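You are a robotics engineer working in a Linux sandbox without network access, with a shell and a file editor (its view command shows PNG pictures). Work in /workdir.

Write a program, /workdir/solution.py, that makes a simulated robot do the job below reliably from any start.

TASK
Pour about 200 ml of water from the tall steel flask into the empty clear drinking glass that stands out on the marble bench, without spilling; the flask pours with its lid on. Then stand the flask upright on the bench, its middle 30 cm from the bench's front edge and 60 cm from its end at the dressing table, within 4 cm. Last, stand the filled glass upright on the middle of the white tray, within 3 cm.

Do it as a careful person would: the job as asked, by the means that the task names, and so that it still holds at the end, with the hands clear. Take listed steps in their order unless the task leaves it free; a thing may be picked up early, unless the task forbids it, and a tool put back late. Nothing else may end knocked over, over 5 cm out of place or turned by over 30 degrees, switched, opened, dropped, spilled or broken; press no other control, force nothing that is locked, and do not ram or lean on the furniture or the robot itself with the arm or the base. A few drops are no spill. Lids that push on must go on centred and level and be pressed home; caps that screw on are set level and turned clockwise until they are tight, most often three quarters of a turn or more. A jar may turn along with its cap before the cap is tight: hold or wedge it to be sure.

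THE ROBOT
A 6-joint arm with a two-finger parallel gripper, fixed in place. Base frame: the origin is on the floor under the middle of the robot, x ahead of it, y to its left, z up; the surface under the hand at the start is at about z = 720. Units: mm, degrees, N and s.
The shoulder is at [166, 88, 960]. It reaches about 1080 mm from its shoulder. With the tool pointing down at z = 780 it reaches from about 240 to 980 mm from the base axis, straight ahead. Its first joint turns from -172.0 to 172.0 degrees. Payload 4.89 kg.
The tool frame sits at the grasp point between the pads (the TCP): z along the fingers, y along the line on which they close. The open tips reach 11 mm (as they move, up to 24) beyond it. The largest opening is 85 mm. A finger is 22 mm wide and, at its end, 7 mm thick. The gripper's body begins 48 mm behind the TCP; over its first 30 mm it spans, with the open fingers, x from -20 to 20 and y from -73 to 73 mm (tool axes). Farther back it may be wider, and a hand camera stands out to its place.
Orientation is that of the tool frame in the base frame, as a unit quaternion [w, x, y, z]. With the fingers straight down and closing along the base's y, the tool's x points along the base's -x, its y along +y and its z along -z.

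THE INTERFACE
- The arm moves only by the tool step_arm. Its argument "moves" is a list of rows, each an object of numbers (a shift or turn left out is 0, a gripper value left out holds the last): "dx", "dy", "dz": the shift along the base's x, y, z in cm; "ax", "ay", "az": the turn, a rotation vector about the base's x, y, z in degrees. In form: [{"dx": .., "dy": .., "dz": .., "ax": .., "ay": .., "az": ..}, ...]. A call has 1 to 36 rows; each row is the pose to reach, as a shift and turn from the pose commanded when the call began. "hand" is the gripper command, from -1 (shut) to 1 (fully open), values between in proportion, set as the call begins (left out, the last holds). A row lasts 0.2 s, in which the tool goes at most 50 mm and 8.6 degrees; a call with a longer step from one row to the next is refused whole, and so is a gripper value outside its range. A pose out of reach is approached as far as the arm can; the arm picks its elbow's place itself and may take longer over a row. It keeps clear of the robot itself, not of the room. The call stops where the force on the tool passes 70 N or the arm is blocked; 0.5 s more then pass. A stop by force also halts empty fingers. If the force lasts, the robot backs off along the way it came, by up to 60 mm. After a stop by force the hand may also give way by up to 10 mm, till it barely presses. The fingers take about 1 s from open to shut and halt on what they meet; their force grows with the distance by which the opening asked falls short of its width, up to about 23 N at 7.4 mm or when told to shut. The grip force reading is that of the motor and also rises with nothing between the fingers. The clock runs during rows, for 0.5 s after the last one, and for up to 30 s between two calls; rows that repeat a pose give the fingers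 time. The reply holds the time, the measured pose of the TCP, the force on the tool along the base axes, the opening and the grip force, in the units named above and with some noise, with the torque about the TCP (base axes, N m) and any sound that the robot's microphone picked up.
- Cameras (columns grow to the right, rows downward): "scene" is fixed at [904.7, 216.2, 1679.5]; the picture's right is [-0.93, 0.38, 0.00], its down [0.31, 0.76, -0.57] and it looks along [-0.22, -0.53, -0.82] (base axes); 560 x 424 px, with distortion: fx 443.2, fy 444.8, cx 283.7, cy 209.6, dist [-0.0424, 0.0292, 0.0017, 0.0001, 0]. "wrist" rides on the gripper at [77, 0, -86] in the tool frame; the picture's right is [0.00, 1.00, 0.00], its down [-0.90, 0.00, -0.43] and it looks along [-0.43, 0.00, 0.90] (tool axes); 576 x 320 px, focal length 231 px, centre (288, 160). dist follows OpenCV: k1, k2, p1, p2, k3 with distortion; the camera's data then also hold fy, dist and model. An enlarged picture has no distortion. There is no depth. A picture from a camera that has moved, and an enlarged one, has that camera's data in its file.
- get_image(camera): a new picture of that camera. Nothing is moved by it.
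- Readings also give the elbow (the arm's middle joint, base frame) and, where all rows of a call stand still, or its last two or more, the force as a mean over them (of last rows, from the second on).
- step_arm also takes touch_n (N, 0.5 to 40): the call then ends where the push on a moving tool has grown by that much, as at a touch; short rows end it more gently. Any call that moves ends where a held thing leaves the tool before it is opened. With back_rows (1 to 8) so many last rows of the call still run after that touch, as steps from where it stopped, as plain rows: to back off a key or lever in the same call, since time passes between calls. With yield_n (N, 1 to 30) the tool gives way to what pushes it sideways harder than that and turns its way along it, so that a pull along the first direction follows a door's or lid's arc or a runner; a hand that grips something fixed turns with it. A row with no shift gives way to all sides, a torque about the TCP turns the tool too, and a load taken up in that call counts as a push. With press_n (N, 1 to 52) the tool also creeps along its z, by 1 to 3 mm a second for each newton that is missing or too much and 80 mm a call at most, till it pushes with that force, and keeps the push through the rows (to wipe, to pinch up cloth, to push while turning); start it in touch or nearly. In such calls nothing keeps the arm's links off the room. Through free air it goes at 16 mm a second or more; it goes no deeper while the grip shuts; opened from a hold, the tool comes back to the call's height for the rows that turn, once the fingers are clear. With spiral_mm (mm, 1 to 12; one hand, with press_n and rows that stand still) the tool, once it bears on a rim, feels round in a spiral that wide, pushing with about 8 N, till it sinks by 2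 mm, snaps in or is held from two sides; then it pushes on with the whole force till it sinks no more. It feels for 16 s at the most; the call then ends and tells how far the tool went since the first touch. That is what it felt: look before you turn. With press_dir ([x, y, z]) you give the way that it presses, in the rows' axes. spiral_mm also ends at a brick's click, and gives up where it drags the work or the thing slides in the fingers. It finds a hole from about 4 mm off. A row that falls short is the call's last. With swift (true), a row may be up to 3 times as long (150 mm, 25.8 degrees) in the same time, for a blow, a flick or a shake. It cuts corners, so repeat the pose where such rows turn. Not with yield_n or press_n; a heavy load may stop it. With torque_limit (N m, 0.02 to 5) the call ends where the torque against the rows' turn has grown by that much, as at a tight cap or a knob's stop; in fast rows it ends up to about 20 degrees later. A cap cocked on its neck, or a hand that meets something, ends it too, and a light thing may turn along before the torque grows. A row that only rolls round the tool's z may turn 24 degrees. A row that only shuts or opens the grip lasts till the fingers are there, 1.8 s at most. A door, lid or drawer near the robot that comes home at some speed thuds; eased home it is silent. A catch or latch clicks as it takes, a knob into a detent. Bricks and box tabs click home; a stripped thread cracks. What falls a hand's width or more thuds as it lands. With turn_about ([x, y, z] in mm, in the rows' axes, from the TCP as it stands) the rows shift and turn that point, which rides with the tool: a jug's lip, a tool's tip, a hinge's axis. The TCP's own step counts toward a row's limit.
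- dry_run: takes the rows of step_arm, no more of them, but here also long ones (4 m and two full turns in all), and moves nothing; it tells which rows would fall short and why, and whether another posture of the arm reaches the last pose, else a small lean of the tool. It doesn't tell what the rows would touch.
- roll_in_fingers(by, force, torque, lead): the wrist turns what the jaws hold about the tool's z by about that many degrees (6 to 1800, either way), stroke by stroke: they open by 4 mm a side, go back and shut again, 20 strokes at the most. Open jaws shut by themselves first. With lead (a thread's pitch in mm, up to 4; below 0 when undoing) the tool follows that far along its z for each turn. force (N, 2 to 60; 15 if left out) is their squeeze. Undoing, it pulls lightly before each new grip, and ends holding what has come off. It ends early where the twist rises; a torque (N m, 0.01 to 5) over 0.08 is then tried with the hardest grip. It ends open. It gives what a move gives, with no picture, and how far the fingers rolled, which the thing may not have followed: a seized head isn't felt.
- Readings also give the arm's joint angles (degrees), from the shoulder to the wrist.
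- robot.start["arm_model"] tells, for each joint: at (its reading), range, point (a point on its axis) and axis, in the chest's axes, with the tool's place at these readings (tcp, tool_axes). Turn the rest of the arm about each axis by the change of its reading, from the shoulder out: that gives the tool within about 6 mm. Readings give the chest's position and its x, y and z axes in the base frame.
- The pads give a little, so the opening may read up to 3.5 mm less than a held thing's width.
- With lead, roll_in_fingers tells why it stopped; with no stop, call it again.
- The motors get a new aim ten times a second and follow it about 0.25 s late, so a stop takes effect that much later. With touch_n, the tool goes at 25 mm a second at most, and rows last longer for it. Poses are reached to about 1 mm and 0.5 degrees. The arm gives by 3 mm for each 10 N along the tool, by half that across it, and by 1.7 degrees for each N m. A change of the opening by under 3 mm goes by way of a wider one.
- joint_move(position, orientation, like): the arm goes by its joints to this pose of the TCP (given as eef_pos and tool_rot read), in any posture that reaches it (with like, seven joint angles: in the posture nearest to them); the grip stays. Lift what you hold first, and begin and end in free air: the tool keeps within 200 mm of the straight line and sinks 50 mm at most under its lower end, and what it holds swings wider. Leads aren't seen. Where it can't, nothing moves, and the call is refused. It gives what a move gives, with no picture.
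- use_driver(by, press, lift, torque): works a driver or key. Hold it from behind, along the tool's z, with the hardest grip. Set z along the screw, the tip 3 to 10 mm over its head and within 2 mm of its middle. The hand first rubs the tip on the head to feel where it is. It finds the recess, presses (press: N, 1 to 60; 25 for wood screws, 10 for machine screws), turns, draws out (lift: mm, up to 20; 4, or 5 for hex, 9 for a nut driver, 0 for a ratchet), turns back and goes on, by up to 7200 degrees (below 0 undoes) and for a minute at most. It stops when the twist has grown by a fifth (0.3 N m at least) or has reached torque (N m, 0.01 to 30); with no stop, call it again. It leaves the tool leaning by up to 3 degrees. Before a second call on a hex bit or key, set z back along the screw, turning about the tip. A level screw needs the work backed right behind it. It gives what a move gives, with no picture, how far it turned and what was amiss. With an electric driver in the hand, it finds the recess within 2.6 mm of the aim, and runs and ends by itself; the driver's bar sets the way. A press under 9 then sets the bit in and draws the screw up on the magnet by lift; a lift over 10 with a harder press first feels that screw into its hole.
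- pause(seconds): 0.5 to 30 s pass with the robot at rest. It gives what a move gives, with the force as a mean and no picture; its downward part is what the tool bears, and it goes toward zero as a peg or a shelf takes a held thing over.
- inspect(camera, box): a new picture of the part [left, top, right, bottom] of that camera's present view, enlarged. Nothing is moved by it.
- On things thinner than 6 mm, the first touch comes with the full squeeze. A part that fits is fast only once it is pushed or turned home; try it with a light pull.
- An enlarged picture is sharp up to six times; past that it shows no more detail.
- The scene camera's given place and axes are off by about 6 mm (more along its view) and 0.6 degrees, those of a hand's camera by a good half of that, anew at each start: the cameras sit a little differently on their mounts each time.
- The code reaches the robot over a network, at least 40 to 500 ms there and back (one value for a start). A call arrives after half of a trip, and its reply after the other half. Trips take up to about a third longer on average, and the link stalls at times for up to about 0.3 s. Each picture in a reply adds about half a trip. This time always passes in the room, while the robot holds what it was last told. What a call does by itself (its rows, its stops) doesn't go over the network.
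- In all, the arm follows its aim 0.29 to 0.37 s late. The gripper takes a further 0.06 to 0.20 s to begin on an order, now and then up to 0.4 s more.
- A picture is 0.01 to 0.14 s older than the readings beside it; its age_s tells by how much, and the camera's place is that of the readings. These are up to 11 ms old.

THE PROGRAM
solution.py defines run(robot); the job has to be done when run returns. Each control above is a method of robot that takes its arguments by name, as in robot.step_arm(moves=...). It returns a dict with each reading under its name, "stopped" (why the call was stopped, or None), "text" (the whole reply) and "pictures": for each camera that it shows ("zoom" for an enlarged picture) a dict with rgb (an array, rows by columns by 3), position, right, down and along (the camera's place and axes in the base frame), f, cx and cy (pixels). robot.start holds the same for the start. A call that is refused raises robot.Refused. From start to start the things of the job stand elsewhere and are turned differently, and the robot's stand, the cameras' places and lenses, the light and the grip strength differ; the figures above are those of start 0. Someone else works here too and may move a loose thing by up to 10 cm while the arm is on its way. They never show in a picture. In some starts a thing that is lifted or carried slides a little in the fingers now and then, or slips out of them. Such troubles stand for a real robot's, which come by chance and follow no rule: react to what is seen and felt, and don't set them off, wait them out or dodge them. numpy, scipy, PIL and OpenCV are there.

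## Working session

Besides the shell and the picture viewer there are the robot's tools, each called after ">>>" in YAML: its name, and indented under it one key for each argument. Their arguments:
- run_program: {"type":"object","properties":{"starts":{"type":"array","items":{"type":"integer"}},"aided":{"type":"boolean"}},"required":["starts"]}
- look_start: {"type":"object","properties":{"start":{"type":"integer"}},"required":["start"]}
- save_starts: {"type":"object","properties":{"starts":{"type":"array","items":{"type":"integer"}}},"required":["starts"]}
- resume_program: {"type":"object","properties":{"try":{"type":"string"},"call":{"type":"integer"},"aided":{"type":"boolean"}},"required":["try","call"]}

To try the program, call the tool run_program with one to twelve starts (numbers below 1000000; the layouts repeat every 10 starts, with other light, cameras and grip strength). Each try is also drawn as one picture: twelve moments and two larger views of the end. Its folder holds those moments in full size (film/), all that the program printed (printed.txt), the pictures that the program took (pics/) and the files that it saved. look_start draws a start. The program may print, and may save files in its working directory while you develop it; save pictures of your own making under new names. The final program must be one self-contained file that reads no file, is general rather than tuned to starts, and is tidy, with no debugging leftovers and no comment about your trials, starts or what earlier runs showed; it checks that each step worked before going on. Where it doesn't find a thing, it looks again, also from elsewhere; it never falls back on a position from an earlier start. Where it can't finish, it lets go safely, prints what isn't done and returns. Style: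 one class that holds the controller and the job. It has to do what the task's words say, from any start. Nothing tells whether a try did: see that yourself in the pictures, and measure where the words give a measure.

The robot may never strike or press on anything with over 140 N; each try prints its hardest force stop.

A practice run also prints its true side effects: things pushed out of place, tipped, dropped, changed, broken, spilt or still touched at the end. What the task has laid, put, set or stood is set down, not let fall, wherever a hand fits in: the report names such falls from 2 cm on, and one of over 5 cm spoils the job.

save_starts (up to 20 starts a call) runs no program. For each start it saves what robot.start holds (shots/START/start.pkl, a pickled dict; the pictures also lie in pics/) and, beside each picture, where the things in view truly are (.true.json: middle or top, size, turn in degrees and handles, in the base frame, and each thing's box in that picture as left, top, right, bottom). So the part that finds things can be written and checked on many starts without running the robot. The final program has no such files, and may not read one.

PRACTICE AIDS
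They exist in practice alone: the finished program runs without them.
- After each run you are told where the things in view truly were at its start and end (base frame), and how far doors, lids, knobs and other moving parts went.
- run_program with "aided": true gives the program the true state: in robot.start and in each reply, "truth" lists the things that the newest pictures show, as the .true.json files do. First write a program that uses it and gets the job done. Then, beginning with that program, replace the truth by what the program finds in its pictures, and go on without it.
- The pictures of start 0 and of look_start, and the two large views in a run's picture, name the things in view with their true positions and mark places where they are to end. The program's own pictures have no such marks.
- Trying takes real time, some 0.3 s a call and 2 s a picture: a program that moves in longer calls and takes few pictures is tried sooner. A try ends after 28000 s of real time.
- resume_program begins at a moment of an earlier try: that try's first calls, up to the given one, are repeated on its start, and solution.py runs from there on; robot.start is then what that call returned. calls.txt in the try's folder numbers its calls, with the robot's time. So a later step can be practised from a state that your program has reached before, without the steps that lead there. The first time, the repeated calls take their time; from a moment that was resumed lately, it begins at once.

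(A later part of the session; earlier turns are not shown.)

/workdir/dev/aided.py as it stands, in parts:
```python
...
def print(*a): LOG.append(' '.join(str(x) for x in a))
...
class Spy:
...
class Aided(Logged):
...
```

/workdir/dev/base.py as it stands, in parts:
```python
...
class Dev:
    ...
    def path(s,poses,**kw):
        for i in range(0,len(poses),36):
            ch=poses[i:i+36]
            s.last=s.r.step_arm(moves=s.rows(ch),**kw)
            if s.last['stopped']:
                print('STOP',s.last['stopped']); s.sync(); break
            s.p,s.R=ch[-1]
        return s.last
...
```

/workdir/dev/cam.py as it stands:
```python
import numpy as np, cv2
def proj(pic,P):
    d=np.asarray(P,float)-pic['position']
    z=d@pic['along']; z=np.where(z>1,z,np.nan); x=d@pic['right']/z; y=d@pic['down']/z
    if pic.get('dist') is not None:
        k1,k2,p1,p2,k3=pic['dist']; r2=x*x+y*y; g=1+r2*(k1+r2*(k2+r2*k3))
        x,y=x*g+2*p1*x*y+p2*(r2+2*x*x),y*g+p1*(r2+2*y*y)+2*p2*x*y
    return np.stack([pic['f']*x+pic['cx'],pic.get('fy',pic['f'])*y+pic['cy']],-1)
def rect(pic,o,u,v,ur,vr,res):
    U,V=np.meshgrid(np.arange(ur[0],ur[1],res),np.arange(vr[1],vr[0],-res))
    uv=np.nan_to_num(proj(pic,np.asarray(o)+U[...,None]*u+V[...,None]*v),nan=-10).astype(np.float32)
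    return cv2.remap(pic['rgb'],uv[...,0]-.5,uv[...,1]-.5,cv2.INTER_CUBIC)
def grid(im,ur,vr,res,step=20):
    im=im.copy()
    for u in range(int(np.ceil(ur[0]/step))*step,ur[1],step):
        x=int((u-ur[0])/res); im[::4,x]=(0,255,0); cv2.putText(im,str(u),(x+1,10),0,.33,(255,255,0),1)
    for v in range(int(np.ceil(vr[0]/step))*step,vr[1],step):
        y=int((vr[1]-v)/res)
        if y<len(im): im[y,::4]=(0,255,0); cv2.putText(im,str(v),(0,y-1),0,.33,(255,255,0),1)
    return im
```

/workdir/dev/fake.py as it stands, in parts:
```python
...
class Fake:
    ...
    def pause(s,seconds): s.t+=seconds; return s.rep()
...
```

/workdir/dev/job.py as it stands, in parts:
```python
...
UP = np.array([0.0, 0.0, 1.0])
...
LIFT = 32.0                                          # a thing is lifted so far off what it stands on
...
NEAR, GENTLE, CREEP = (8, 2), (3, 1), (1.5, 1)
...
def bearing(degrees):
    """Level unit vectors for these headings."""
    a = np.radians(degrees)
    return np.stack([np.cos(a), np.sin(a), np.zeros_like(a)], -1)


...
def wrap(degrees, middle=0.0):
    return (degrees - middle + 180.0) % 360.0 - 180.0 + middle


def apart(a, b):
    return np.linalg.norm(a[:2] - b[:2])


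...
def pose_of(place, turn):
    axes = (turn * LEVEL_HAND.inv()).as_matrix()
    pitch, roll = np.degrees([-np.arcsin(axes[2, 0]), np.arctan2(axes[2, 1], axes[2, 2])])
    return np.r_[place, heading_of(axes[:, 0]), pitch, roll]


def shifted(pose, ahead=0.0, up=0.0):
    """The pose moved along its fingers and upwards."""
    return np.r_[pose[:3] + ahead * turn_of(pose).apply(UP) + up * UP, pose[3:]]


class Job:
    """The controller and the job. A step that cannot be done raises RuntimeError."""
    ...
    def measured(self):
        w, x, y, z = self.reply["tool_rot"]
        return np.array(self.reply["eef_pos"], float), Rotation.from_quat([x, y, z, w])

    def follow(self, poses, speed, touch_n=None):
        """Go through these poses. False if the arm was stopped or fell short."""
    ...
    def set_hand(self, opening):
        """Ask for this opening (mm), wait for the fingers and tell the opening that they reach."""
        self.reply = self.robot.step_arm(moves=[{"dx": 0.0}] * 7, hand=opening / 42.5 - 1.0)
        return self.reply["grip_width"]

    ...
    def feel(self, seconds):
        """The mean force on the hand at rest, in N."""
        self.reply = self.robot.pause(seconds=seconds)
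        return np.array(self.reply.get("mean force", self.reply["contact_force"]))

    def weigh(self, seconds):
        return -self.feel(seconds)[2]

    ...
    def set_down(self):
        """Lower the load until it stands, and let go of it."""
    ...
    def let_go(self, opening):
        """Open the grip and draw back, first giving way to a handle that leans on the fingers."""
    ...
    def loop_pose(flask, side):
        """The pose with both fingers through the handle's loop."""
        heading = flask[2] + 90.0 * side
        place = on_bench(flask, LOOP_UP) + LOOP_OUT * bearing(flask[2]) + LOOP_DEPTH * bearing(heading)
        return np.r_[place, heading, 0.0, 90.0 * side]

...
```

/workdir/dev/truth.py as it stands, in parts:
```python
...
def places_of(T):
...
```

```bash
cd /workdir; grep -n -A8 "def load_has_slid" dev/motion.py dev/look.py dev/finding.py; grep -n -A16 "def set_hand" dev/motion.py; cat > solution.py <<E
def run(robot):
    print(robot.start['text'][:700])
    r=robot.pause(seconds=2.0); print(r['text'][:700])
    if 'truth' in robot.get_image(camera='scene'): print([t for t in robot.get_image(camera='scene')['truth'] if 'flask' in str(t)])
E
```

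```text
dev/motion.py:68:    def load_has_slid(self):
dev/motion.py-69-        return self.load is not None and not -3.0 < self.reply["grip_width"] - self.held_width < GRIP_PLAY[self.load]
dev/motion.py-70-
dev/motion.py-71-    def feel(self, seconds):
dev/motion.py-72-        """The mean force on the hand at rest, in N."""
dev/motion.py-73-        self.reply = self.robot.pause(seconds=seconds)
dev/motion.py-74-        return np.array(self.reply.get("mean force", self.reply["contact_force"]))
dev/motion.py-75-
dev/motion.py-76-    def weigh(self, seconds):
63:    def set_hand(self, opening):
64-        """Ask for this opening (mm), wait for the fingers and tell the opening that they reach."""
65-        self.reply = self.robot.step_arm(moves=[{"dx": 0.0}] * 7, hand=opening / 42.5 - 1.0)
66-        return self.reply["grip_width"]
67-
68-    def load_has_slid(self):
69-        return self.load is not None and not -3.0 < self.reply["grip_width"] - self.held_width < GRIP_PLAY[self.load]
70-
71-    def feel(self, seconds):
72-        """The mean force on the hand at rest, in N."""
73-        self.reply = self.robot.pause(seconds=seconds)
74-        return np.array(self.reply.get("mean force", self.reply["contact_force"]))
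75-
76-    def weigh(self, seconds):
77-        return -self.feel(seconds)[2]
78-
79-    # ------------------------------------------------------------------ the arm among the things
```

>>> resume_program:
  try: "052_start116"
  call: 100
  aided: true

```text
start 116: the program ran to its end; ended at 224 s after 3 calls; force stops 0; side effects: flask is still touched; picture: runs/054_start116/film.png
truly, at the start (base frame, mm): steel flask middle [824.0, -569.0, 866.0], turned -75.0 degrees; drinking glass middle [660.0, -117.0, 786.0], turned 101.0 degrees; marble bench top [605.0, -456.0, 720.0], turned -135.0 degrees; white tray middle [933.0, -270.0, 729.0], turned -131.0 degrees
truly, at the end (base frame, mm): steel flask middle [842.0, -553.0, 866.0], turned -115.0 degrees; drinking glass middle [660.0, -117.0, 786.0], turned 101.0 degrees; marble bench top [605.0, -456.0, 720.0], turned -135.0 degrees; white tray middle [933.0, -270.0, 729.0], turned -131.0 degrees; flask lid middle [848.0, -539.0, 1012.0], turned -115.0 degrees
t: 221.2
eef_pos: [817.9, -612.2, 932.1]
tool_rot: [-0.369, 0.367, -0.603, 0.605]
contact_force: [0.6, 0.2, 1.8]
mean force: [0.52, -0.23, 1.79]
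moment: [-0.09, -0.17, 0.14]
grip_width: 77.7
grasp_force: 0.2
joint angles: [-53.2, 58.9, 0.0, 53.4, 22.5, -64.1, 90.1]
elbow: [287.3, -285.6, 1179.1]
joints allow a turn about the tool's z of: [80.0, -260.0]
chest position: [0.0, 0.2, 960.0]
chest axes: [[1.0, 0.0, 0.0], [0.0, 1.0, 0.0], [0.0, 0.0, 1.0]]
t: 223.8
eef_pos: [818.0, -612.2, 932.1]
tool_rot: [-0.369, 0.367, -0.603, 0.605]
contact_force: [-0.2, 0.0, 3.6]
mean force: [0.6, -0.37, 2.19]
moment: [0.04, 0.22, -0.01]
grip_width: 78.0
grasp_force: 0.0
joint angles: [-53.2, 58.9, 0.0, 53.4, 22.4, -64.1, 90.1]
elbow: [287.3, -285.6, 1179.1]
chest position: [0.0, 0.2, 960.0]
chest axes: [[1.0, 0.0, 0.0], [0.0, 1.0, 0.0], [0.0, 0.0, 1.0]]
[{'name': 'steel flask', 'centre': [842.0, -553.0, 866.0], 'size': [180.0, 114.0, 292.0], 'yaw': -115.0, 'tilt': 0, 'foot_top_z': [720.0, 1013.0], 'handles': [[806.0, -628.0, 933.0]]}, {'name': 'flask lid', 'centre': [848.0, -539.0, 1012.0], 'size': [117.0, 117.0, 44.0], 'yaw': -115.0, 'tilt': 0, 'foot_top_z': [990.0, 1034.0]}]
```

>>> resume_program:
  try: "052_start116"
  call: 101
  aided: true

```text
start 116: the program ran to its end; ended at 227 s after 3 calls; force stops 0; side effects: flask is still touched; picture: runs/055_start116/film.png
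truly, at the start (base frame, mm): steel flask middle [824.0, -569.0, 866.0], turned -75.0 degrees; drinking glass middle [660.0, -117.0, 786.0], turned 101.0 degrees; marble bench top [605.0, -456.0, 720.0], turned -135.0 degrees; white tray middle [933.0, -270.0, 729.0], turned -131.0 degrees
truly, at the end (base frame, mm): steel flask middle [836.0, -565.0, 881.0], turned -117.0 degrees; drinking glass middle [660.0, -117.0, 786.0], turned 101.0 degrees; marble bench top [605.0, -456.0, 720.0], turned -135.0 degrees; white tray middle [933.0, -270.0, 729.0], turned -131.0 degrees; flask lid middle [859.0, -534.0, 1023.0], turned -117.0 degrees
t: 224.1
eef_pos: [817.6, -612.3, 960.0]
tool_rot: [-0.359, 0.376, -0.598, 0.611]
contact_force: [0.5, 0.3, -17.8]
moment: [-0.96, 0.42, 0.02]
grip_width: 84.1
grasp_force: 0.1
joint angles: [-53.2, 57.0, 0.0, 52.7, 20.0, -64.3, 88.4]
elbow: [278.6, -279.6, 1194.0]
joints allow a turn about the tool's z of: [80.0, -260.0]
chest position: [0.4, -0.1, 960.0]
chest axes: [[1.0, 0.0, -0.0005], [0.0, 1.0, 0.0003], [0.0005, -0.0003, 1.0]]
t: 226.7
eef_pos: [817.4, -612.5, 960.0]
tool_rot: [-0.359, 0.376, -0.598, 0.611]
contact_force: [1.1, 0.5, -18.0]
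mean force: [-0.01, -0.05, -17.63]
moment: [-0.99, 0.37, -0.01]
grip_width: 84.1
grasp_force: 0.1
joint angles: [-53.2, 57.0, 0.0, 52.7, 20.0, -64.2, 88.4]
elbow: [278.9, -280.7, 1192.0]
chest position: [0.4, -0.1, 960.0]
chest axes: [[1.0, 0.0, -0.0005], [0.0, 1.0, 0.0003], [0.0005, -0.0003, 1.0]]
[{'name': 'steel flask', 'centre': [836.0, -565.0, 881.0], 'size': [180.0, 114.0, 292.0], 'yaw': -117.0, 'tilt': 9, 'foot_top_z': [721.0, 1042.0], 'handles': [[805.0, -631.0, 960.0]]}, {'name': 'flask lid', 'centre': [859.0, -534.0, 1023.0], 'size': [117.0, 117.0, 44.0], 'yaw': -117.0, 'tilt': 9, 'foot_top_z': [990.0, 1056.0]}]
```

```bash
cd /workdir; cp dev/solution_v052.py solution.py
```

```text
(no output)
```

```bash
cd /workdir/dev; ls -t | head -80 | tr '\n' ' '; echo; cat motion.py; cat truth.py; grep -n -A10 "def flask_pose" base.py
```

```text
__pycache__ solution_v052.py final.py job.py look.py tasks.py head.py close.png t_close.py t_cal2.py fake.py aided.py vision.py job_old.py cal_maps.png t_cal.py sur.py t_bench.py f7.txt t_probe.py probe.py after.txt motion.py before.txt t_mast.py t_own.py f8.txt slip.py off.py t_top.py mk.sh finding.py fake2.py err.py level.py t_sur.py t_near.py summ.py fit.py ov.py show.py truth.py base.py n.txt t.txt cam.py mont.py kin.py 
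    # ------------------------------------------------------------------ moving and feeling

    def measured(self):
        w, x, y, z = self.reply["tool_rot"]
        return np.array(self.reply["eef_pos"], float), Rotation.from_quat([x, y, z, w])

    def follow(self, poses, speed, touch_n=None):
        """Go through these poses. False if the arm was stopped or fell short."""
        poses = np.atleast_2d(poses)
        places = np.vstack([self.aim[0], poses[:, :3]])
        turns = Rotation.concatenate([self.aim[1], turn_of(poses)])
        cost = np.maximum(np.linalg.norm(np.diff(places, axis=0), axis=1) / speed[0],
                          np.degrees((turns[1:] * turns[:-1].inv()).magnitude()) / speed[1])
        due = np.r_[0.0, np.cumsum(cost + 1e-6)]

        def at(ticks):
            return np.stack([np.interp(ticks, due, column) for column in places.T], 1), Slerp(due, turns)(ticks)

        ticks = np.linspace(0.0, due[-1], int(np.ceil(due[-1])) + 1)[1:]
        for call in np.array_split(ticks, (len(ticks) + 35) // 36):
            place, turn = at(call)
            rows = np.hstack([(place - self.aim[0]) / 10.0, (turn * self.aim[1].inv()).as_rotvec(degrees=True)])
            moves = [dict(zip(("dx", "dy", "dz", "ax", "ay", "az"), row)) for row in rows.tolist()]
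            self.reply = self.robot.step_arm(moves=moves, **({"touch_n": touch_n} if touch_n else {}))
            self.aim = place[-1], turn[-1]
            if self.reply["stopped"] or np.linalg.norm(self.measured()[0] - place[-1]) > 12.0:
                self.aim = self.measured()
                if touch_n:                          # a touch leaves the commanded pose on the path
                    place, turn = at(np.linspace(0.0, due[-1], 400))
                    nearest = np.argmin(np.linalg.norm(place - self.aim[0], axis=1))
                    self.aim = place[nearest], turn[nearest]
                self.pose = pose_of(*self.aim)
                return False
        self.pose = poses[-1].copy()
        return True

    def must_follow(self, poses, speed):
        if not self.follow(poses, speed):
            raise RuntimeError("the arm was stopped on its way")

    def swing_to(self, pose):
        """Go to the pose by the joints, with the wrist above the hand. False if the arm does not get there."""
        x, y, z, w = turn_of(pose).as_quat().tolist()
        joints = self.arm_shape(pose)[0][0]
        try:
            self.reply = self.robot.joint_move(position=pose[:3].tolist(), orientation=[w, x, y, z],
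                                               like=joints.tolist())
        except self.robot.Refused:
            return False
        self.aim, self.pose = (pose[:3].copy(), turn_of(pose)), pose.copy()
        return np.abs(self.reply["joint angles"] - joints).max() < 20

    def cross(self, leg, speed):
        """Follow a leg in free air. Where the wrist's axes line up and the arm falls short, use the joints."""
        if not self.follow(leg, speed):
            off = np.linalg.norm(leg[:, :3] - self.pose[:3], axis=1) + 4.0 * np.abs(wrap(leg[:, 3] - self.pose[3]))
            rest = leg[np.argmin(off):]
            rest = np.vstack([rest[np.abs(self.arm_shape(rest)[0][:, 5]) > 10.0], leg[-1]])
            if self.reply["stopped"] or not self.swing_to(rest[0]):
                raise RuntimeError("the arm was stopped on its way")
            self.must_follow(rest, speed)

    def set_hand(self, opening):
        """Ask for this opening (mm), wait for the fingers and tell the opening that they reach."""
        self.reply = self.robot.step_arm(moves=[{"dx": 0.0}] * 7, hand=opening / 42.5 - 1.0)
        return self.reply["grip_width"]

    def load_has_slid(self):
        return self.load is not None and not -3.0 < self.reply["grip_width"] - self.held_width < GRIP_PLAY[self.load]

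    def feel(self, seconds):
        """The mean force on the hand at rest, in N."""
        self.reply = self.robot.pause(seconds=seconds)
        return np.array(self.reply.get("mean force", self.reply["contact_force"]))

    def weigh(self, seconds):
        return -self.feel(seconds)[2]

    # ------------------------------------------------------------------ the arm among the things

    @staticmethod
    def arm_shape(poses):
        """Joint angles for poses with the wrist above the hand, and spheres that cover the arm."""
        poses = np.atleast_2d(poses)
        ahead = turn_of(poses).apply(UP)
        wrist = poses[:, :3] - TOOL_LENGTH * ahead
        span = np.maximum(np.hypot(*(wrist - ARM_BASE)[:, :2].T), WRIST_SIDE + 1.0)
        first = heading_of(wrist - ARM_BASE) - np.degrees(np.arcsin(WRIST_SIDE / span))
        out, left = bearing(first), bearing(first + 90.0)
        forward = np.sum(ahead * out, 1)
        lean = np.arctan2(-ahead[:, 2] * np.sign(forward), np.abs(forward) + 0.01)
        link = np.sin(lean)[:, None] * out + np.cos(lean)[:, None] * UP
        upper_wrist = wrist + WRIST_LINK * link
        radius, height = np.sum((upper_wrist - ARM_BASE) * out, 1), upper_wrist[:, 2] - ARM_BASE[2]
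        bend = np.arccos(np.clip((radius ** 2 + height ** 2 - UPPER_ARM ** 2 - FOREARM ** 2)
                                 / (2 * UPPER_ARM * FOREARM), -1, 1))
        lift = np.arctan2(radius, height) - np.arctan2(FOREARM * np.sin(bend), UPPER_ARM + FOREARM * np.cos(bend))
        swing = np.arctan2(np.sum(ahead * left, 1), np.sum(ahead * np.cross(left, link), 1))
        joints = np.stack([first, np.degrees(lift), 0 * first, np.degrees(bend), np.degrees(lift + bend - lean) - 90,
                           wrap(np.degrees(swing) - 90), poses[:, 5]], 1)
        elbow = ARM_BASE + UPPER_ARM * (np.sin(lift)[:, None] * out + np.cos(lift)[:, None] * UP)
        lower_wrist = upper_wrist - WRIST_SIDE * left
        links = ((ARM_BASE + WRIST_SIDE * left, elbow + WRIST_SIDE * left, 7, 60), (elbow, elbow + 60 * left, 2, 58),
                 (elbow, lower_wrist, 10, 42), (lower_wrist - 20 * left, upper_wrist, 4, 43),
                 (upper_wrist + 10 * link, wrist, 3, 43), (wrist - 20 * ahead, wrist + 100 * ahead, 4, 43))
        centres = np.concatenate([np.linspace(a, b, n, axis=1) for a, b, n, _ in links], 1)
        return joints, centres, np.concatenate([np.full(n, r, float) for _, _, n, r in links])

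    @staticmethod
    def hand_spheres(opening):
        """Spheres (x, y, z, radius in the tool frame) that cover the hand; the last is its camera."""
        half, tip = opening / 2.0, np.interp(opening, (25, 55, 85), (24, 20, 11))
        finger = [(half + 6, tip - 8, 15), (half + 7, tip - 24, 15), (half + 10, tip - 46, 21),
                  (half + 24, tip - 50, 17), (half / 2 + 36, -65, 22), (half / 2 + 8, -62, 24)]
        return np.array([(0, s * y, z, r) for s in (-1, 1) for y, z, r in finger]
                        + [(0, 0, -112, 42), (-38, 0, -97, 25), (77, 0, -90, 27)], float)

    def load_spheres(self, load, side):
        """Spheres in the tool frame that cover the flask or the glass in the hand."""
        if load == "glass":
            return np.array([(0, 0, 0, 40.0), (45, 0, -10, 44.0)])
        if load != "flask":
            return np.zeros((0, 4))
        rims = [(52 * x, 52 * y, h, 8) for x, y, _ in bearing(np.arange(0, 360, 45)) for h in (6, LID_TOP - 6)]
        parts = np.array([(0, 0, h, 60) for h in np.linspace(56, 260, 6)] + rims
                         + [(88, 0, h, 20) for h in np.linspace(162, 270, 6)] + [(-66, 0, 284, 12)], float)
        out, across, up, radius = parts.T
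        return np.stack([out - LOOP_OUT, side * (LOOP_UP - up), across - LOOP_DEPTH, radius], 1)

    @staticmethod
    def carried(poses, spheres):
        poses = np.atleast_2d(poses)
        return poses[:, None, :3] + np.einsum("nij,kj->nki", turn_of(poses).as_matrix(), spheres[:, :3])

    @staticmethod
    def cylinders(name, place):
        """Upright cylinders (middle, radius, height) that cover a thing which the arm could knock over."""
        if name != "flask":
            return [(place[:2], GLASS_RADIUS + 1.0, GLASS_HEIGHT)] if name == "glass" else []
        handle = bearing(place[2])[:2]
        return [(place[:2], LID_RADIUS, LID_TOP), (place[:2] + 82 * handle, 27.0, 284.0),
                (place[:2] - 62 * handle, 15.0, COLLAR_TOP)]

    def margin(self, poses, load=None, side=None, spare=None, opening=85.0, **places):
        """The least room (mm) that these poses leave to the things, the furniture and the joints' ends.

        The hand and its load may come close to the thing named by spare. Things may be given other
        places than those last seen.
        """
        joints, arm, arm_radii = self.arm_shape(poses)
        free = np.minimum(joints - JOINT_LIMITS[0] - opening * FOLD_PER_MM, JOINT_LIMITS[1] - joints)
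        free = np.c_[np.delete(free, 2, 1), np.maximum(MOST_LEFT - joints[:, 0], MOST_BACK + joints[:, 1])]
        span = np.linalg.norm(arm[:, -5, :2] - ARM_BASE[:2], axis=1)
        gaps = [SAFE + min(3.0 * free.min(), 2.0 * np.abs(joints[:, 5]).min(), span.min() - WRIST_SIDE - 25.0)]
        if np.abs(joints[:, 1] + joints[:, 3] - joints[:, 4] - 90).max() > 62:
            gaps.append(0.0)
        held = np.vstack([self.hand_spheres(opening), self.load_spheres(load, side or self.side)])
        centres = np.concatenate([arm, self.carried(poses, held)], 1)
        radii, first = np.r_[arm_radii, held[:, 3]], len(arm_radii)

        local = self.in_bench_frame(centres)
        for box_low, box_high in FURNITURE:
            outside = np.maximum(np.maximum(box_low - local, local - box_high), 0.0)
            gaps.append((np.linalg.norm(outside, axis=-1) - radii).min())

        def gap(middle, radius, height, among):
            beside = np.linalg.norm(centres[:, among, :2] - middle, axis=-1) - radius
            above = local[:, among, 2] - height
            outside = np.hypot(np.maximum(beside, 0), np.maximum(above, 0))
            return (outside + np.minimum(np.maximum(beside, above), 0) - radii[among]).min()

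        for name, place in {**self.places, **places}.items():
            if place is not None and name != load:
                gaps += [gap(*part, slice(first if name == spare else None)) for part in self.cylinders(name, place)]
        gaps += [gap(*part, slice(first - 7, None)) for part in (((0, 0), 215.0, 90.0), (ARM_BASE[:2], 85.0, 310.0))]
        own = np.linalg.norm(centres[:, first:, None] - arm[:, None, :19], axis=-1)
        return min(*gaps, (own - radii[first:, None] - arm_radii[:19]).min(), AMPLE)

    @staticmethod
    def between(start, end, about_wrist=False, draw_in=0.0):
        """Poses from start to end: straight, or with the wrist on an arc round the robot."""
        ends = np.array([start, end], float)
        ends[:, 3] = wrap(ends[:, 3], heading_of(ends[0, :2] + ends[1, :2] - 2 * ARM_BASE[:2]) + 60.0)
        poses = np.linspace(*ends, 25)
        if about_wrist:
            wrist = ends[:, :3] - TOOL_LENGTH * turn_of(ends).apply(UP) - ARM_BASE
            radius = np.linspace(*np.hypot(*wrist[:, :2].T), 25)
            radius += draw_in * (450.0 - radius) * np.sin(np.linspace(0, np.pi, 25))
            poses[:, :2] = (ARM_BASE + radius[:, None] * bearing(np.linspace(*heading_of(wrist), 25))
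                            + TOOL_LENGTH * turn_of(poses).apply(UP))[:, :2]
        return poses

    def route(self, start, end, load=None, side=None, **given):
        """The margin and the legs of the best way up, across, and down to the end pose."""
        best = None
        for height in (BENCH_Z, TRAVEL_Z) if load == "glass" else (TRAVEL_Z,):
            pitch = start[4] if load else 0.0
            top = [np.r_[pose[:2], max(pose[2], height), pose[3], pitch, pose[5]] for pose in (start, end)]
            rise, descent = self.between(start, top[0]), self.between(top[1], end)
            most, first = (self.margin(poses, load, side, **given) for poses in (descent, top[0]))
            for shape in ((False, 0.0), (True, 0.0), (True, 0.5), (True, 1.0)):
                across = self.between(*top, *shape)
                room = self.margin(across, load, side, **given)
                if room > max(first - 1.0, -SAFE):   # a tight beginning does not bar the way out of it
                    room = max(room, SAFE)
                room = min(room, most)
                if best is None or room > best[0] + 2.0:
                    best = room, (rise, across, descent)
                if room >= most or most < 0:
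                    break
            if best[0] >= SAFE:
                break
        return best

    def travel(self, end, watch=None):
        """Go to the pose. False, and not there, if the watched thing is no longer where it was."""
        room, (rise, across, descent) = self.route(self.pose, end, self.load, opening=self.reply["grip_width"])
        if room < TIGHT:
            raise RuntimeError("there is no free way")
        for leg in (rise, across):
            if np.abs(leg[-1] - leg[0]).max() > 0.5:
                self.cross(leg, LADEN if self.load else FREE)
        if np.abs(descent[-1] - descent[0]).max() > 0.5:
            if watch and not self.still_there(watch):
                return False
            if not self.follow(descent, LADEN, touch_n=4.0 if watch else None):
                self.must_follow(descent[0], LADEN)
                if not watch:
                    raise RuntimeError("the arm met something on its way down")
                if not self.load_has_slid():
                    self.search(watch)
                return False
        return not watch or self.still_there(watch)

    def level_wrist(self, facing):
        """Change to the posture with the wrist above a level hand, high above the bench."""
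        for turn, reach in itertools.product((0, -15, 15, -30), (620, 700)):
            if self.swing_to(np.r_[bearing(facing + turn)[:2] * reach, SURVEY_Z + 50.0, facing + turn, 0.0, 0.0]):
                return
        raise RuntimeError("the arm could not level its hand")

import numpy as np
from base import hd, axis_of, bench_of
def places_of(T):
    out={}
    if 'steel flask' in T:
        c,u=axis_of(T); out['flask']=np.r_[c[:2],T['steel flask']['yaw']]
    if 'drinking glass' in T: out['glass']=np.r_[T['drinking glass']['centre'][:2],0.]
    if 'white tray' in T:
        t=T['white tray']; out['tray']=np.r_[t['centre'][:2],t['yaw']+(90 if t['size'][0]<t['size'][1] else 0)]
    if 'marble bench' in T:
        o,x,y=bench_of(T); out['bench']=np.r_[o[:2],T['marble bench']['yaw']]
    return out
64:def flask_pose(T):
65-    f=T['steel flask']; C=np.array(f['centre']); H=np.array(f['handles'][0])
66-    if 'flask lid' not in T: return None
67-    L=np.array(T['flask lid']['centre'])
68-    M=np.array([[15.3,0,146],[99.5,0,213],[0,0,292.]]); W=np.array([C,H,L])
69-    R=Rot.align_vectors(W-W.mean(0),M-M.mean(0))[0].as_matrix(); return W.mean(0)-R@M.mean(0),R
70-def inhand(d,tag,rep=None):
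71-    T=d.truth(d.r.get_image(camera='scene')); r=rep or d.last
72-    try: o,R=flask_pose(T)
73-    except Exception: print(tag,'no truth'); return
74-    p=np.array(r['eef_pos']); Rt=q2R(r['tool_rot']); tip=o+R@[-75,0,291]
```

```bash
cd /workdir/runs; for f in 0[34]*/log.txt 050*/log.txt; do awk -v f=$f '/>> take \(.flask/{t=1;s=""} t&&/hand.: 1.0/{match($0,/ w [0-9.]+/); s=s substr($0,RSTART,RLENGTH)} t&&/seconds.: 2.0/{match($0,/ w [0-9.]+/); s=s substr($0,RSTART,RLENGTH)} t&&/<< take/{print f, s, $3; t=0}' $f; done | awk '$3!=""{k=$3" "$5" "$6; print $1, k}' | column -c 200 | head -60
```

```text
bash: column: command not found
```

```bash
cd /workdir/runs; for f in 0[34]*/log.txt 050*/log.txt; do awk -v f=$f '/>> take \(.flask/{t=1;s=""} t&&/hand.: 1.0/{match($0,/ w [0-9.]+/); s=s substr($0,RSTART+2,RLENGTH-2)} t&&/seconds.: 2.0/{match($0,/ w [0-9.]+/); s=s substr($0,RSTART+2,RLENGTH-2)} t&&/<< take/{sub("/log.txt","",f); if(s!="")printf "%s%s %s | ", f, s, substr($3,1,1); t=0}' $f; done | fold -w 200; echo; cd ../dev; sed -n 1,200p slip.py | head -60
```

```text
037_start21 74.5 74.8 T | 037_start32 74.8 74.8 T | 037_start58 75.0 75.0 T | 037_start61 74.6 75.4 T | 037_start73 74.8 75.4 T | 040_start73 74.1 75.0 T | 040_start75 74.9 74.9 T | 041_start70 74.4 7
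4.7 T | 041_start71 74.9 75.4 T | 041_start72 75.6 75.6 T | 041_start74 75.0 75.0 T | 041_start76 74.7 74.7 T | 041_start77 74.6 74.9 T | 041_start78 74.6 74.6 T | 041_start79 75.0 75.0 T | 044_start1
0 74.3 75.3 T | 044_start11 75.2 75.2 T | 044_start13 74.7 75.3 T | 044_start16 74.9 74.9 T | 044_start18 75.8 75.8 T | 044_start62 75.3 75.6 T | 044_start7 74.5 74.9 T | 044_start71 74.9 75.4 T | 044
_start8 74.5 74.5 T | 049_start93 75.2 75.2 T | 050_start300 74.9 75.6 T | 050_start301 75.6 75.6 T | 050_start302 74.6 75.0 T | 050_start303 74.7 75.5 T | 050_start304 75.2 75.2 T | 050_start305 74.7
 74.7 T | 050_start306 74.8 74.8 T | 050_start307 74.6 74.9 T | 050_start308 74.7 74.9 T | 050_start309 75.0 75.0 T | 050_start93 74.7 75.1 T | 
from aided import *
class Slip(Aided):
    at=[]
    def move_glass(s,pose):
        if s.at and s.off_tray()<s.at[0]:
            s.at.pop(0); print('!! SLIP at',s.off_tray())
            s.robot.step_arm(moves=[{"dx":0.}],hand=(s.held_width+4.5)/42.5-1)
            s.reply=s.robot.step_arm(moves=[{"dx":0.}]*2,hand=-1)
            s.look('glass',('wrist',))
            if s.load_has_slid() or s.weigh(1)<2: return False
        return Aided.move_glass(s,pose)
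def resume(robot,at):
    sp=Spy(robot); pic=sp.get_image(camera='scene')['pictures']['scene']; sp.get_image(camera='wrist')
    sp.start.setdefault('pictures',{})['scene']=pic
    j=Slip(sp); j.at=at; P=places_of(sp.T); j.bench=np.r_[721.,141.6,225]; j.places={k:P[k] for k in j.places}
    j.pose=pose_of(*j.aim); j.pose[3:]=round(j.pose[3],-1),15,0; j.taken_at=np.r_[697.5,-144,784,j.pose[3:]]
    j.load,j.held_width,j.held_weight='glass',63.9,4.15
    try:
        j.bring_glass(); j.places['glass']=np.r_[j.pose[:2],0]; j.set_down(); j.search('glass')
        if apart(j.places['glass'],j.places['tray'])>24: j.serve_glass()
        j.clear_away()
    finally:
        open('log.txt','w').write('\n'.join(LOG))
        builtins.print('\n'.join(l[:170] for l in LOG if '!!' in l or 'STOP' in l or '<< carry' in l or '<< take' in l or ('look glass' in l and not l.endswith(' 0'))))
```

```bash
cd /workdir/dev; grep -n -A22 "def __init__" job.py | head -40; cat > loop.py <<'E'
from aided import *
def resume(robot,cases):
    sp=Spy(robot); aided_max=None
    pic=sp.get_image(camera='scene')['pictures']['scene']; sp.get_image(camera='wrist')
    sp.start.setdefault('pictures',{})['scene']=pic
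    j=Aided(sp); j.bench=np.r_[749.7,261.7,225.]; j.side=1
    j.pose=pose_of(*j.aim); j.pose[4:]=0,90
    def truth():
        sp.get_image(camera='scene'); return places_of(sp.T)['flask'], sp.T['steel flask']['tilt']
    home=truth()[0]
    for (o,d,u,y) in cases:
        f=truth()[0]
        nominal=j.loop_pose(f,1)
        pose=nominal+np.r_[o*bearing(f[2])+d*bearing(f[2]+90)+u*UP,y,0,0]
        j.set_hand(55.)
        j.follow(shifted(pose,-65),NEAR); j.follow(pose,GENTLE,touch_n=2.0); short=apart(j.pose,pose)
        w=j.set_hand(85.); m=j.reply['moment']; F=j.reply.get('mean force')
        j.load,j.taken_at,j.held_width='flask',pose,w
        j.follow(shifted(j.pose,up=LIFT),GENTLE); wt=j.weigh(2.); w2=j.reply['grip_width']; t=truth()[1]
        builtins.print(f'out {o} depth {d} up {u} yaw {y}: short {short:.1f} w {w} -> {w2} tilt {t} F {F}')
        j.follow(shifted(j.loop_pose(home,1)+np.r_[pose[:3]-nominal[:3],0,0,0],up=LIFT),GENTLE)
        j.set_down()
E
cd ..; cat > solution.py <<E
import sys; sys.path.insert(0,'/workdir/dev'); import aided, loop
def run(robot): loop.resume(robot,[(0,0,0,0),(0,-5,0,-3),(-3,0,0,0),(3,0,0,0),(-6,0,0,0),(6,0,0,0),(0,-4,0,0),(0,-8,0,0),(0,4,0,0),(0,8,0,0),(0,0,-3,0),(0,0,3,0),(0,0,0,-4),(0,0,0,4),(-3,-4,0,0),(3,-4,0,0),(-3,4,0,0),(3,4,0,0),(0,0,0,0)])
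E
```

```text
135:    def __init__(self, robot):
136-        self.robot = robot
137-        self.reply = robot.start
138-        self.aim = self.measured()                   # the pose last commanded: place and turn
139-        self.pose = None                             # the same as a hand pose, once the wrist is level
140-        self.mounts = {"wrist": np.zeros(6), "scene": np.zeros(6)}      # camera corrections
141-        self.scene = robot.start["pictures"]["scene"]
142-        self.bench = None                            # its front corner and the heading of its front edge
143-        self.places = dict.fromkeys(HEIGHTS)
144-        self.misleading = []                         # poses from which a thing seemed moved, but was not
145-        self.load = None                             # "flask", "glass" or None
146-        self.taken_at = None                         # the pose in which the load was gripped
147-        self.held_width = self.held_weight = None    # the opening and the weight of that grip
148-        self.side = 1                                # 1: the handle is to the hand's right, -1: left
149-        self.full_weight = None                      # of the flask before the pour
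150-        self.poured = 0.0
151-
152-    # ------------------------------------------------------------------ moving and feeling
153-
154-    def measured(self):
155-        w, x, y, z = self.reply["tool_rot"]
156-        return np.array(self.reply["eef_pos"], float), Rotation.from_quat([x, y, z, w])
157-
```

>>> resume_program:
  try: "052_start116"
  call: 98
  aided: true

```text
start 116: the program crashed; ended at 482 s after 150 calls; force stops 0; side effects: flask is still touched; picture: runs/056_start116/film.png
truly, at the start (base frame, mm): steel flask middle [824.0, -569.0, 866.0], turned -75.0 degrees; drinking glass middle [660.0, -117.0, 786.0], turned 101.0 degrees; marble bench top [605.0, -456.0, 720.0], turned -135.0 degrees; white tray middle [933.0, -270.0, 729.0], turned -131.0 degrees
truly, at the end (base frame, mm): steel flask middle [844.0, -560.0, 866.0], turned -108.0 degrees; drinking glass middle [660.0, -117.0, 786.0], turned 101.0 degrees; marble bench top [605.0, -456.0, 720.0], turned -135.0 degrees; white tray middle [933.0, -270.0, 729.0], turned -131.0 degrees; flask lid middle [849.0, -546.0, 1012.0], turned -108.0 degrees
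out 0 depth 0 up 0 yaw 0: short 0.0 w 74.2 -> 74.9 tilt 3 F [0.61, 0.61, 1.38]
out 0 depth -5 up 0 yaw -3: short 0.0 w 81.4 -> 83.9 tilt 10 F [1.88, -0.96, 0.72]
out -3 depth 0 up 0 yaw 0: short 0.0 w 75.0 -> 75.0 tilt 2 F [0.45, -0.23, 2.59]
out 3 depth 0 up 0 yaw 0: short 40.4 w 84.9 -> 84.9 tilt 0 F [-0.01, -0.01, -0.02]
Traceback (most recent call last):
  File "solution.py", line 2, in run
    def run(robot): loop.resume(robot,[(0,0,0,0),(0,-5,0,-3),(-3,0,0,0),(3,0,0,0),(-6,0,0,0),(6,0,0,0),(0,-4,0,0),(0,-8,0,0),(0,4,0,0),(0,8,0,0),(0,0,-3,0),(0,0,3,0),(0,0,0,-4),(0,0,0,4),(-3,-4,0,0),(3,-4,0,0),(-3,4,0,0),(3,4,0,0),(0,0,0,0)])
                    ~~~~~~~~~~~^^^^^^^^^^^^^^^^^^^^^^^^^^^^^^^^^^^^^^^^^^^^^^^^^^^^^^^^^^^^^^^^^^^^^^^^^^^^^^^^^^^^^^^^^^^^^^^^^^^^^^^^^^^^^^^^^^^^^^^^^^^^^^^^^^^^^^^^^^^^^^^^^^^^^^^^^^^^^^^^^^^^^^^^^^^^^^^^^^^^^^^^^^^^^^^^^^^^^^^^^^^^^^^^^^^
  File "/workdir/dev/loop.py", line 22, in resume
    j.set_down()
    ~~~~~~~~~~^^
  File "/workdir/dev/aided.py", line 62, in g
    try: r=f(s,*a,**k)
           ~^^^^^^^^^^
  File "/workdir/dev/job.py", line 840, in set_down
    self.let_go(OPENINGS[self.load][0])
    ~~~~~~~~~~~^^^^^^^^^^^^^^^^^^^^^^^^
  File "/workdir/dev/job.py", line 860, in let_go
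    raise RuntimeError("the fingers do not come free")
RuntimeError: the fingers do not come free
```

```bash
cd /workdir; cp dev/solution_v052.py solution.py
```

```text
(no output)
```

```bash
cd /workdir/dev; python - <<'E'
s=open('loop.py').read()
s=s.replace("        w=j.set_hand(85.);","        if short>3: builtins.print(f'out {o} depth {d} up {u} yaw {y}: short {short:.1f}'); j.let_go(55.); continue\n        w=j.set_hand(85.);")
s=s.replace("        j.follow(shifted(j.loop_pose(home,1)+np.r_[pose[:3]-nominal[:3],0,0,0],up=LIFT),GENTLE)\n","        g=truth()[0]; j.follow(j.pose+np.r_[(home-g)[:2]*(t<5),0,wrap(home[2]-g[2])*0,0,0],GENTLE)\n")
open('loop.py','w').write(s)
E
cd ..; cat > solution.py <<E
import sys; sys.path.insert(0,'/workdir/dev'); import aided, loop
def run(robot): loop.resume(robot,[(-1,4,0,0),(-1,8,0,0),(-1,12,0,0),(-1,-2,0,0),(-1,-4,0,0),(-3,4,0,0),(-5,4,0,0),(-7,4,0,0),(1,4,0,0),(2,4,0,0),(3,4,0,0),(4,4,0,0),(-1,4,-3,0),(-1,4,3,0),(-1,4,0,-4),(-1,4,0,4),(-1,0,0,-4),(-1,0,0,4),(-1,-6,0,0),(0,0,0,0)])
E
```

```text
(no output)
```

>>> resume_program:
  try: "052_start116"
  call: 98
  aided: true

```text
start 116: the program ran to its end; ended at 817 s after 237 calls; force stops 0; side effects: none; picture: runs/057_start116/film.png
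truly, at the start (base frame, mm): steel flask middle [824.0, -569.0, 866.0], turned -75.0 degrees; drinking glass middle [660.0, -117.0, 786.0], turned 101.0 degrees; marble bench top [605.0, -456.0, 720.0], turned -135.0 degrees; white tray middle [933.0, -270.0, 729.0], turned -131.0 degrees
truly, at the end (base frame, mm): steel flask middle [849.0, -557.0, 866.0], turned -93.0 degrees; drinking glass middle [660.0, -117.0, 786.0], turned 101.0 degrees; marble bench top [605.0, -456.0, 720.0], turned -135.0 degrees; white tray middle [933.0, -270.0, 729.0], turned -131.0 degrees; flask lid middle [850.0, -542.0, 1012.0], turned -93.0 degrees
out -1 depth 4 up 0 yaw 0: short 2.9 w 74.9 -> 74.9 tilt 2 F [-0.01, 0.01, 0.6]
out -1 depth 8 up 0 yaw 0: short 6.0
out -1 depth 12 up 0 yaw 0: short 9.3
out -1 depth -2 up 0 yaw 0: short 0.0 w 75.7 -> 75.7 tilt 2 F [0.25, -0.19, 0.95]
out -1 depth -4 up 0 yaw 0: short 0.0 w 79.3 -> 80.3 tilt 5 F [1.52, -0.5, 1.85]
out -3 depth 4 up 0 yaw 0: short 1.5 w 75.0 -> 75.0 tilt 2 F [0.35, -0.2, 2.62]
out -5 depth 4 up 0 yaw 0: short 1.8 w 75.4 -> 75.4 tilt 2 F [0.36, 0.3, 2.59]
out -7 depth 4 up 0 yaw 0: short 45.0
out 1 depth 4 up 0 yaw 0: short 1.6 w 74.5 -> 74.5 tilt 3 F [-0.01, -0.32, 1.34]
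out 2 depth 4 up 0 yaw 0: short 43.7
out 3 depth 4 up 0 yaw 0: short 45.3
out 4 depth 4 up 0 yaw 0: short 44.3
out -1 depth 4 up -3 yaw 0: short 5.9
out -1 depth 4 up 3 yaw 0: short 4.1
out -1 depth 4 up 0 yaw -4: short 0.8 w 74.4 -> 74.4 tilt 2 F [0.16, -0.18, 0.24]
out -1 depth 4 up 0 yaw 4: short 45.6
out -1 depth 0 up 0 yaw -4: short 36.5
out -1 depth 0 up 0 yaw 4: short 41.9
out -1 depth -6 up 0 yaw 0: short 35.2
out 0 depth 0 up 0 yaw 0: short 41.1
```

```bash
cd /workdir; cp dev/solution_v052.py solution.py
```

```text
(no output)
```

```bash
cd /workdir/dev; python - <<'E'
s=open('loop.py').read()
s=s.replace("j.follow(shifted(pose,-65),NEAR); j.follow","j.follow(shifted(pose,-65),NEAR); j.feel(1.); j.aim=j.measured(); j.follow(shifted(pose,-65),NEAR); j.follow")
s=s.replace("short=apart(j.pose,pose)","short=apart(j.pose,pose); g=truth()[0]; e=j.measured()[0]-j.loop_pose(g,1)[:3]; builtins.print('   at', np.round([e@bearing(g[2]),e@bearing(g[2]+90),e[2],wrap(pose_of(*j.measured())[3]-g[2]-90)],1),'flask turned',g[2]-f[2],end=' ')")
open('loop.py','w').write(s)
E
cd ..; cat > solution.py <<E
import sys; sys.path.insert(0,'/workdir/dev'); import aided, loop
def run(robot): loop.resume(robot,[(0,0,0,0),(1,0,0,0),(2,0,0,0),(3,0,0,0),(4,0,0,0),(-3,0,0,0),(-5,0,0,0),(-6,0,0,0),(-7,0,0,0),(-8,0,0,0),(-2,-2,0,0),(-2,-3,0,0),(-2,-4,0,0),(-2,-6,0,0),(-2,2,0,0),(-2,4,0,0),(-2,4,0,4),(-2,4,0,-4),(-2,7,0,0),(-2,7,0,0),(0,0,0,0)])
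E
```

```text
(no output)
```

>>> resume_program:
  try: "052_start116"
  call: 98
  aided: true

```text
start 116: the program ran to its end; ended at 1132 s after 416 calls; force stops 0; side effects: none; picture: runs/058_start116/film.png
truly, at the start (base frame, mm): steel flask middle [824.0, -569.0, 866.0], turned -75.0 degrees; drinking glass middle [660.0, -117.0, 786.0], turned 101.0 degrees; marble bench top [605.0, -456.0, 720.0], turned -135.0 degrees; white tray middle [933.0, -270.0, 729.0], turned -131.0 degrees
truly, at the end (base frame, mm): steel flask middle [844.0, -556.0, 866.0], turned -99.0 degrees; drinking glass middle [660.0, -117.0, 786.0], turned 101.0 degrees; marble bench top [605.0, -456.0, 720.0], turned -135.0 degrees; white tray middle [933.0, -270.0, 729.0], turned -131.0 degrees; flask lid middle [847.0, -540.0, 1012.0], turned -99.0 degrees
   at [-0.5 -0.2 -0.4 -0. ] flask turned 0.0 out 0 depth 0 up 0 yaw 0: short 0.0 w 74.4 -> 74.4 tilt 2 F [-0.18, 0.67, -1.6]
   at [ 0.8 -0.5  0.9 -0.2] flask turned 0.0 out 1 depth 0 up 0 yaw 0: short 0.0 w 74.9 -> 74.9 tilt 2 F [-0.4, 0.57, -3.1]
   at [ 1.9 -0.4  0.  -0.1] flask turned 0.0 out 2 depth 0 up 0 yaw 0: short 0.0 w 74.5 -> 74.7 tilt 3 F [0.04, 0.12, -0.35]
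   at [ 1.9 -0.7  0.4 -0.9] flask turned 1.0 out 3 depth 0 up 0 yaw 0: short 0.0 w 74.9 -> 74.9 tilt 3 F [-0.09, -0.04, -2.42]
   at [  4.5 -42.9   0.5  -1. ] flask turned 1.0 out 4 depth 0 up 0 yaw 0: short 40.9
   at [-2.4  0.  -0.9  0. ] flask turned 0.0 out -3 depth 0 up 0 yaw 0: short 0.0 w 74.9 -> 74.9 tilt 2 F [0.47, -0.06, 2.82]
   at [-4.5 -0.   0.8  0. ] flask turned 0.0 out -5 depth 0 up 0 yaw 0: short 0.0 w 75.7 -> 75.7 tilt 2 F [-0.35, 0.28, -0.66]
   at [ -6.9 -22.   -0.3  -0.3] flask turned 0.0 out -6 depth 0 up 0 yaw 0: short 22.0
   at [ -6.7 -25.1  -0.1   0.1] flask turned 0.0 out -7 depth 0 up 0 yaw 0: short 25.1
   at [ -8.8 -43.1   0.2  -0.8] flask turned 1.0 out -8 depth 0 up 0 yaw 0: short 40.7
   at [-2.5 -2.6  0.   0.3] flask turned 0.0 out -2 depth -2 up 0 yaw 0: short 0.0 w 76.0 -> 76.0 tilt 2 F [-0.09, 0.07, -0.03]
   at [-2.1 -3.4 -0.6 -0.2] flask turned 0.0 out -2 depth -3 up 0 yaw 0: short 0.0 w 76.0 -> 76.0 tilt 2 F [1.06, 0.26, 2.0]
   at [-2.9 -3.8 -0.4 -0.1] flask turned 0.0 out -2 depth -4 up 0 yaw 0: short 0.0 w 75.9 -> 76.2 tilt 3 F [0.48, -0.18, 1.8]
   at [-1.8 -6.2 -0.4  0.1] flask turned 0.0 out -2 depth -6 up 0 yaw 0: short 0.0 w 82.8 -> 84.0 tilt 10 F [1.82, -0.93, 0.35]
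   at [-3.1  1.3  0.3 -0.1] flask turned 0.0 out -2 depth 2 up 0 yaw 0: short 0.3 w 74.7 -> 74.7 tilt 2 F [0.0, -0.03, -0.59]
   at [-0.7  1.2 -1.   0.1] flask turned 0.0 out -2 depth 4 up 0 yaw 0: short 1.8 w 74.6 -> 74.6 tilt 2 F [0.52, -0.07, 2.81]
   at [-1.8 -0.6 -0.1  3. ] flask turned 1.0 out -2 depth 4 up 0 yaw 4: short 2.3 w 74.8 -> 74.8 tilt 2 F [-0.08, -0.05, 0.17]
   at [-3.1 -0.3 -0.4 -3.9] flask turned 0.0 out -2 depth 4 up 0 yaw -4: short 4.1
   at [-1.5  0.6 -0.9 -1.1] flask turned 1.0 out -2 depth 7 up 0 yaw 0: short 4.2
   at [-2.5  1.6  0.9 -1.1] flask turned 1.0 out -2 depth 7 up 0 yaw 0: short 4.2
   at [ 0.9  0.2 -0.6  0.4] flask turned 0.0 out 0 depth 0 up 0 yaw 0: short 0.0 w 74.7 -> 74.7 tilt 2 F [0.47, -0.16, 2.49]
```

```bash
cd /workdir; cp dev/solution_v052.py solution.py
```

```text
(no output)
```

```bash
cd /workdir/dev; cat > t_looperr.py <<'E'
import glob,re,numpy as np
from job import *
np.set_printoptions(precision=1,suppress=True,linewidth=200)
num=lambda s:np.array([float(x) for x in re.findall(r'-?\d+\.?\d*',s)])
R=[]
for f in sorted(glob.glob('../runs/04[1-9]*/log.txt')+glob.glob('../runs/05[0-3]*/log.txt')):
    t=0
    for l in open(f):
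        if l.startswith(">> take ('flask"): t=1; last=None
        if t and 'find flask [' in l and 'err' in l: last=l
        if t and "'hand': 1.0" in l and last:
            p=num(last.split('find flask')[1].split(']')[0]); e=num(last.split('array(')[1]); side=np.sign(num(l.split('q6')[1])[0])
            T=p-e; d=Job.loop_pose(p,side)[:3]-Job.loop_pose(T,side)[:3]
            R.append([d@bearing(T[2]),d@bearing(T[2]+90*side),wrap(e[2]),side,num(l.split(' w ')[1])[0]]); t=0
R=np.array(R); print(len(R)); print(R[np.argsort(R[:,1])].T); print(R.mean(0),R.std(0))
E
python t_looperr.py
```

```text
31
[[ 1.4  0.4  0.8  0.4  1.6 -0.1 -0.3  0.4 -0.3  0.5 -0.3 -0.7  0.4 -1.7  0.7 -0.4 -0.3  0.9 -0.4 -0.5 -0.6 -0.2 -2.6  0.8  0.2 -0.4  1.  -2.2 -0.6  0.7 -0.1]
 [-3.8 -2.1 -1.9 -1.2 -1.1 -1.  -1.  -1.  -0.9 -0.8 -0.7 -0.5 -0.2  0.1  0.2  0.2  0.3  0.5  0.6  1.   1.   1.1  1.3  1.3  1.8  1.8  1.9  2.   2.   2.2  3.2]
 [-1.2 -2.2 -1.   0.7  0.9 -0.9 -1.1 -3.6 -0.8  0.9  0.   0.3  0.8  0.5 -0.8  0.5 -2.4 -3.   0.1 -0.1  0.9 -0.1  0.  -0.7 -1.  -0.3 -0.4  1.1 -1.   0.1 -2.1]
 [ 1.   1.   1.   1.  -1.   1.   1.   1.   1.  -1.   1.   1.  -1.   1.   1.   1.   1.  -1.   1.  -1.   1.   1.   1.   1.  -1.   1.   1.   1.   1.  -1.   1. ]
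 [75.3 75.3 75.8 74.6 75.  75.  75.6 74.9 75.2 75.6 75.2 75.2 74.7 74.7 74.9 74.7 74.8 75.  74.3 74.6 74.5 74.9 74.7 74.7 74.5 84.8 74.6 74.9 74.4 74.6 74.7]]
[-0.1  0.2 -0.5  0.5 75.2] [0.9 1.5 1.2 0.8 1.8]
```

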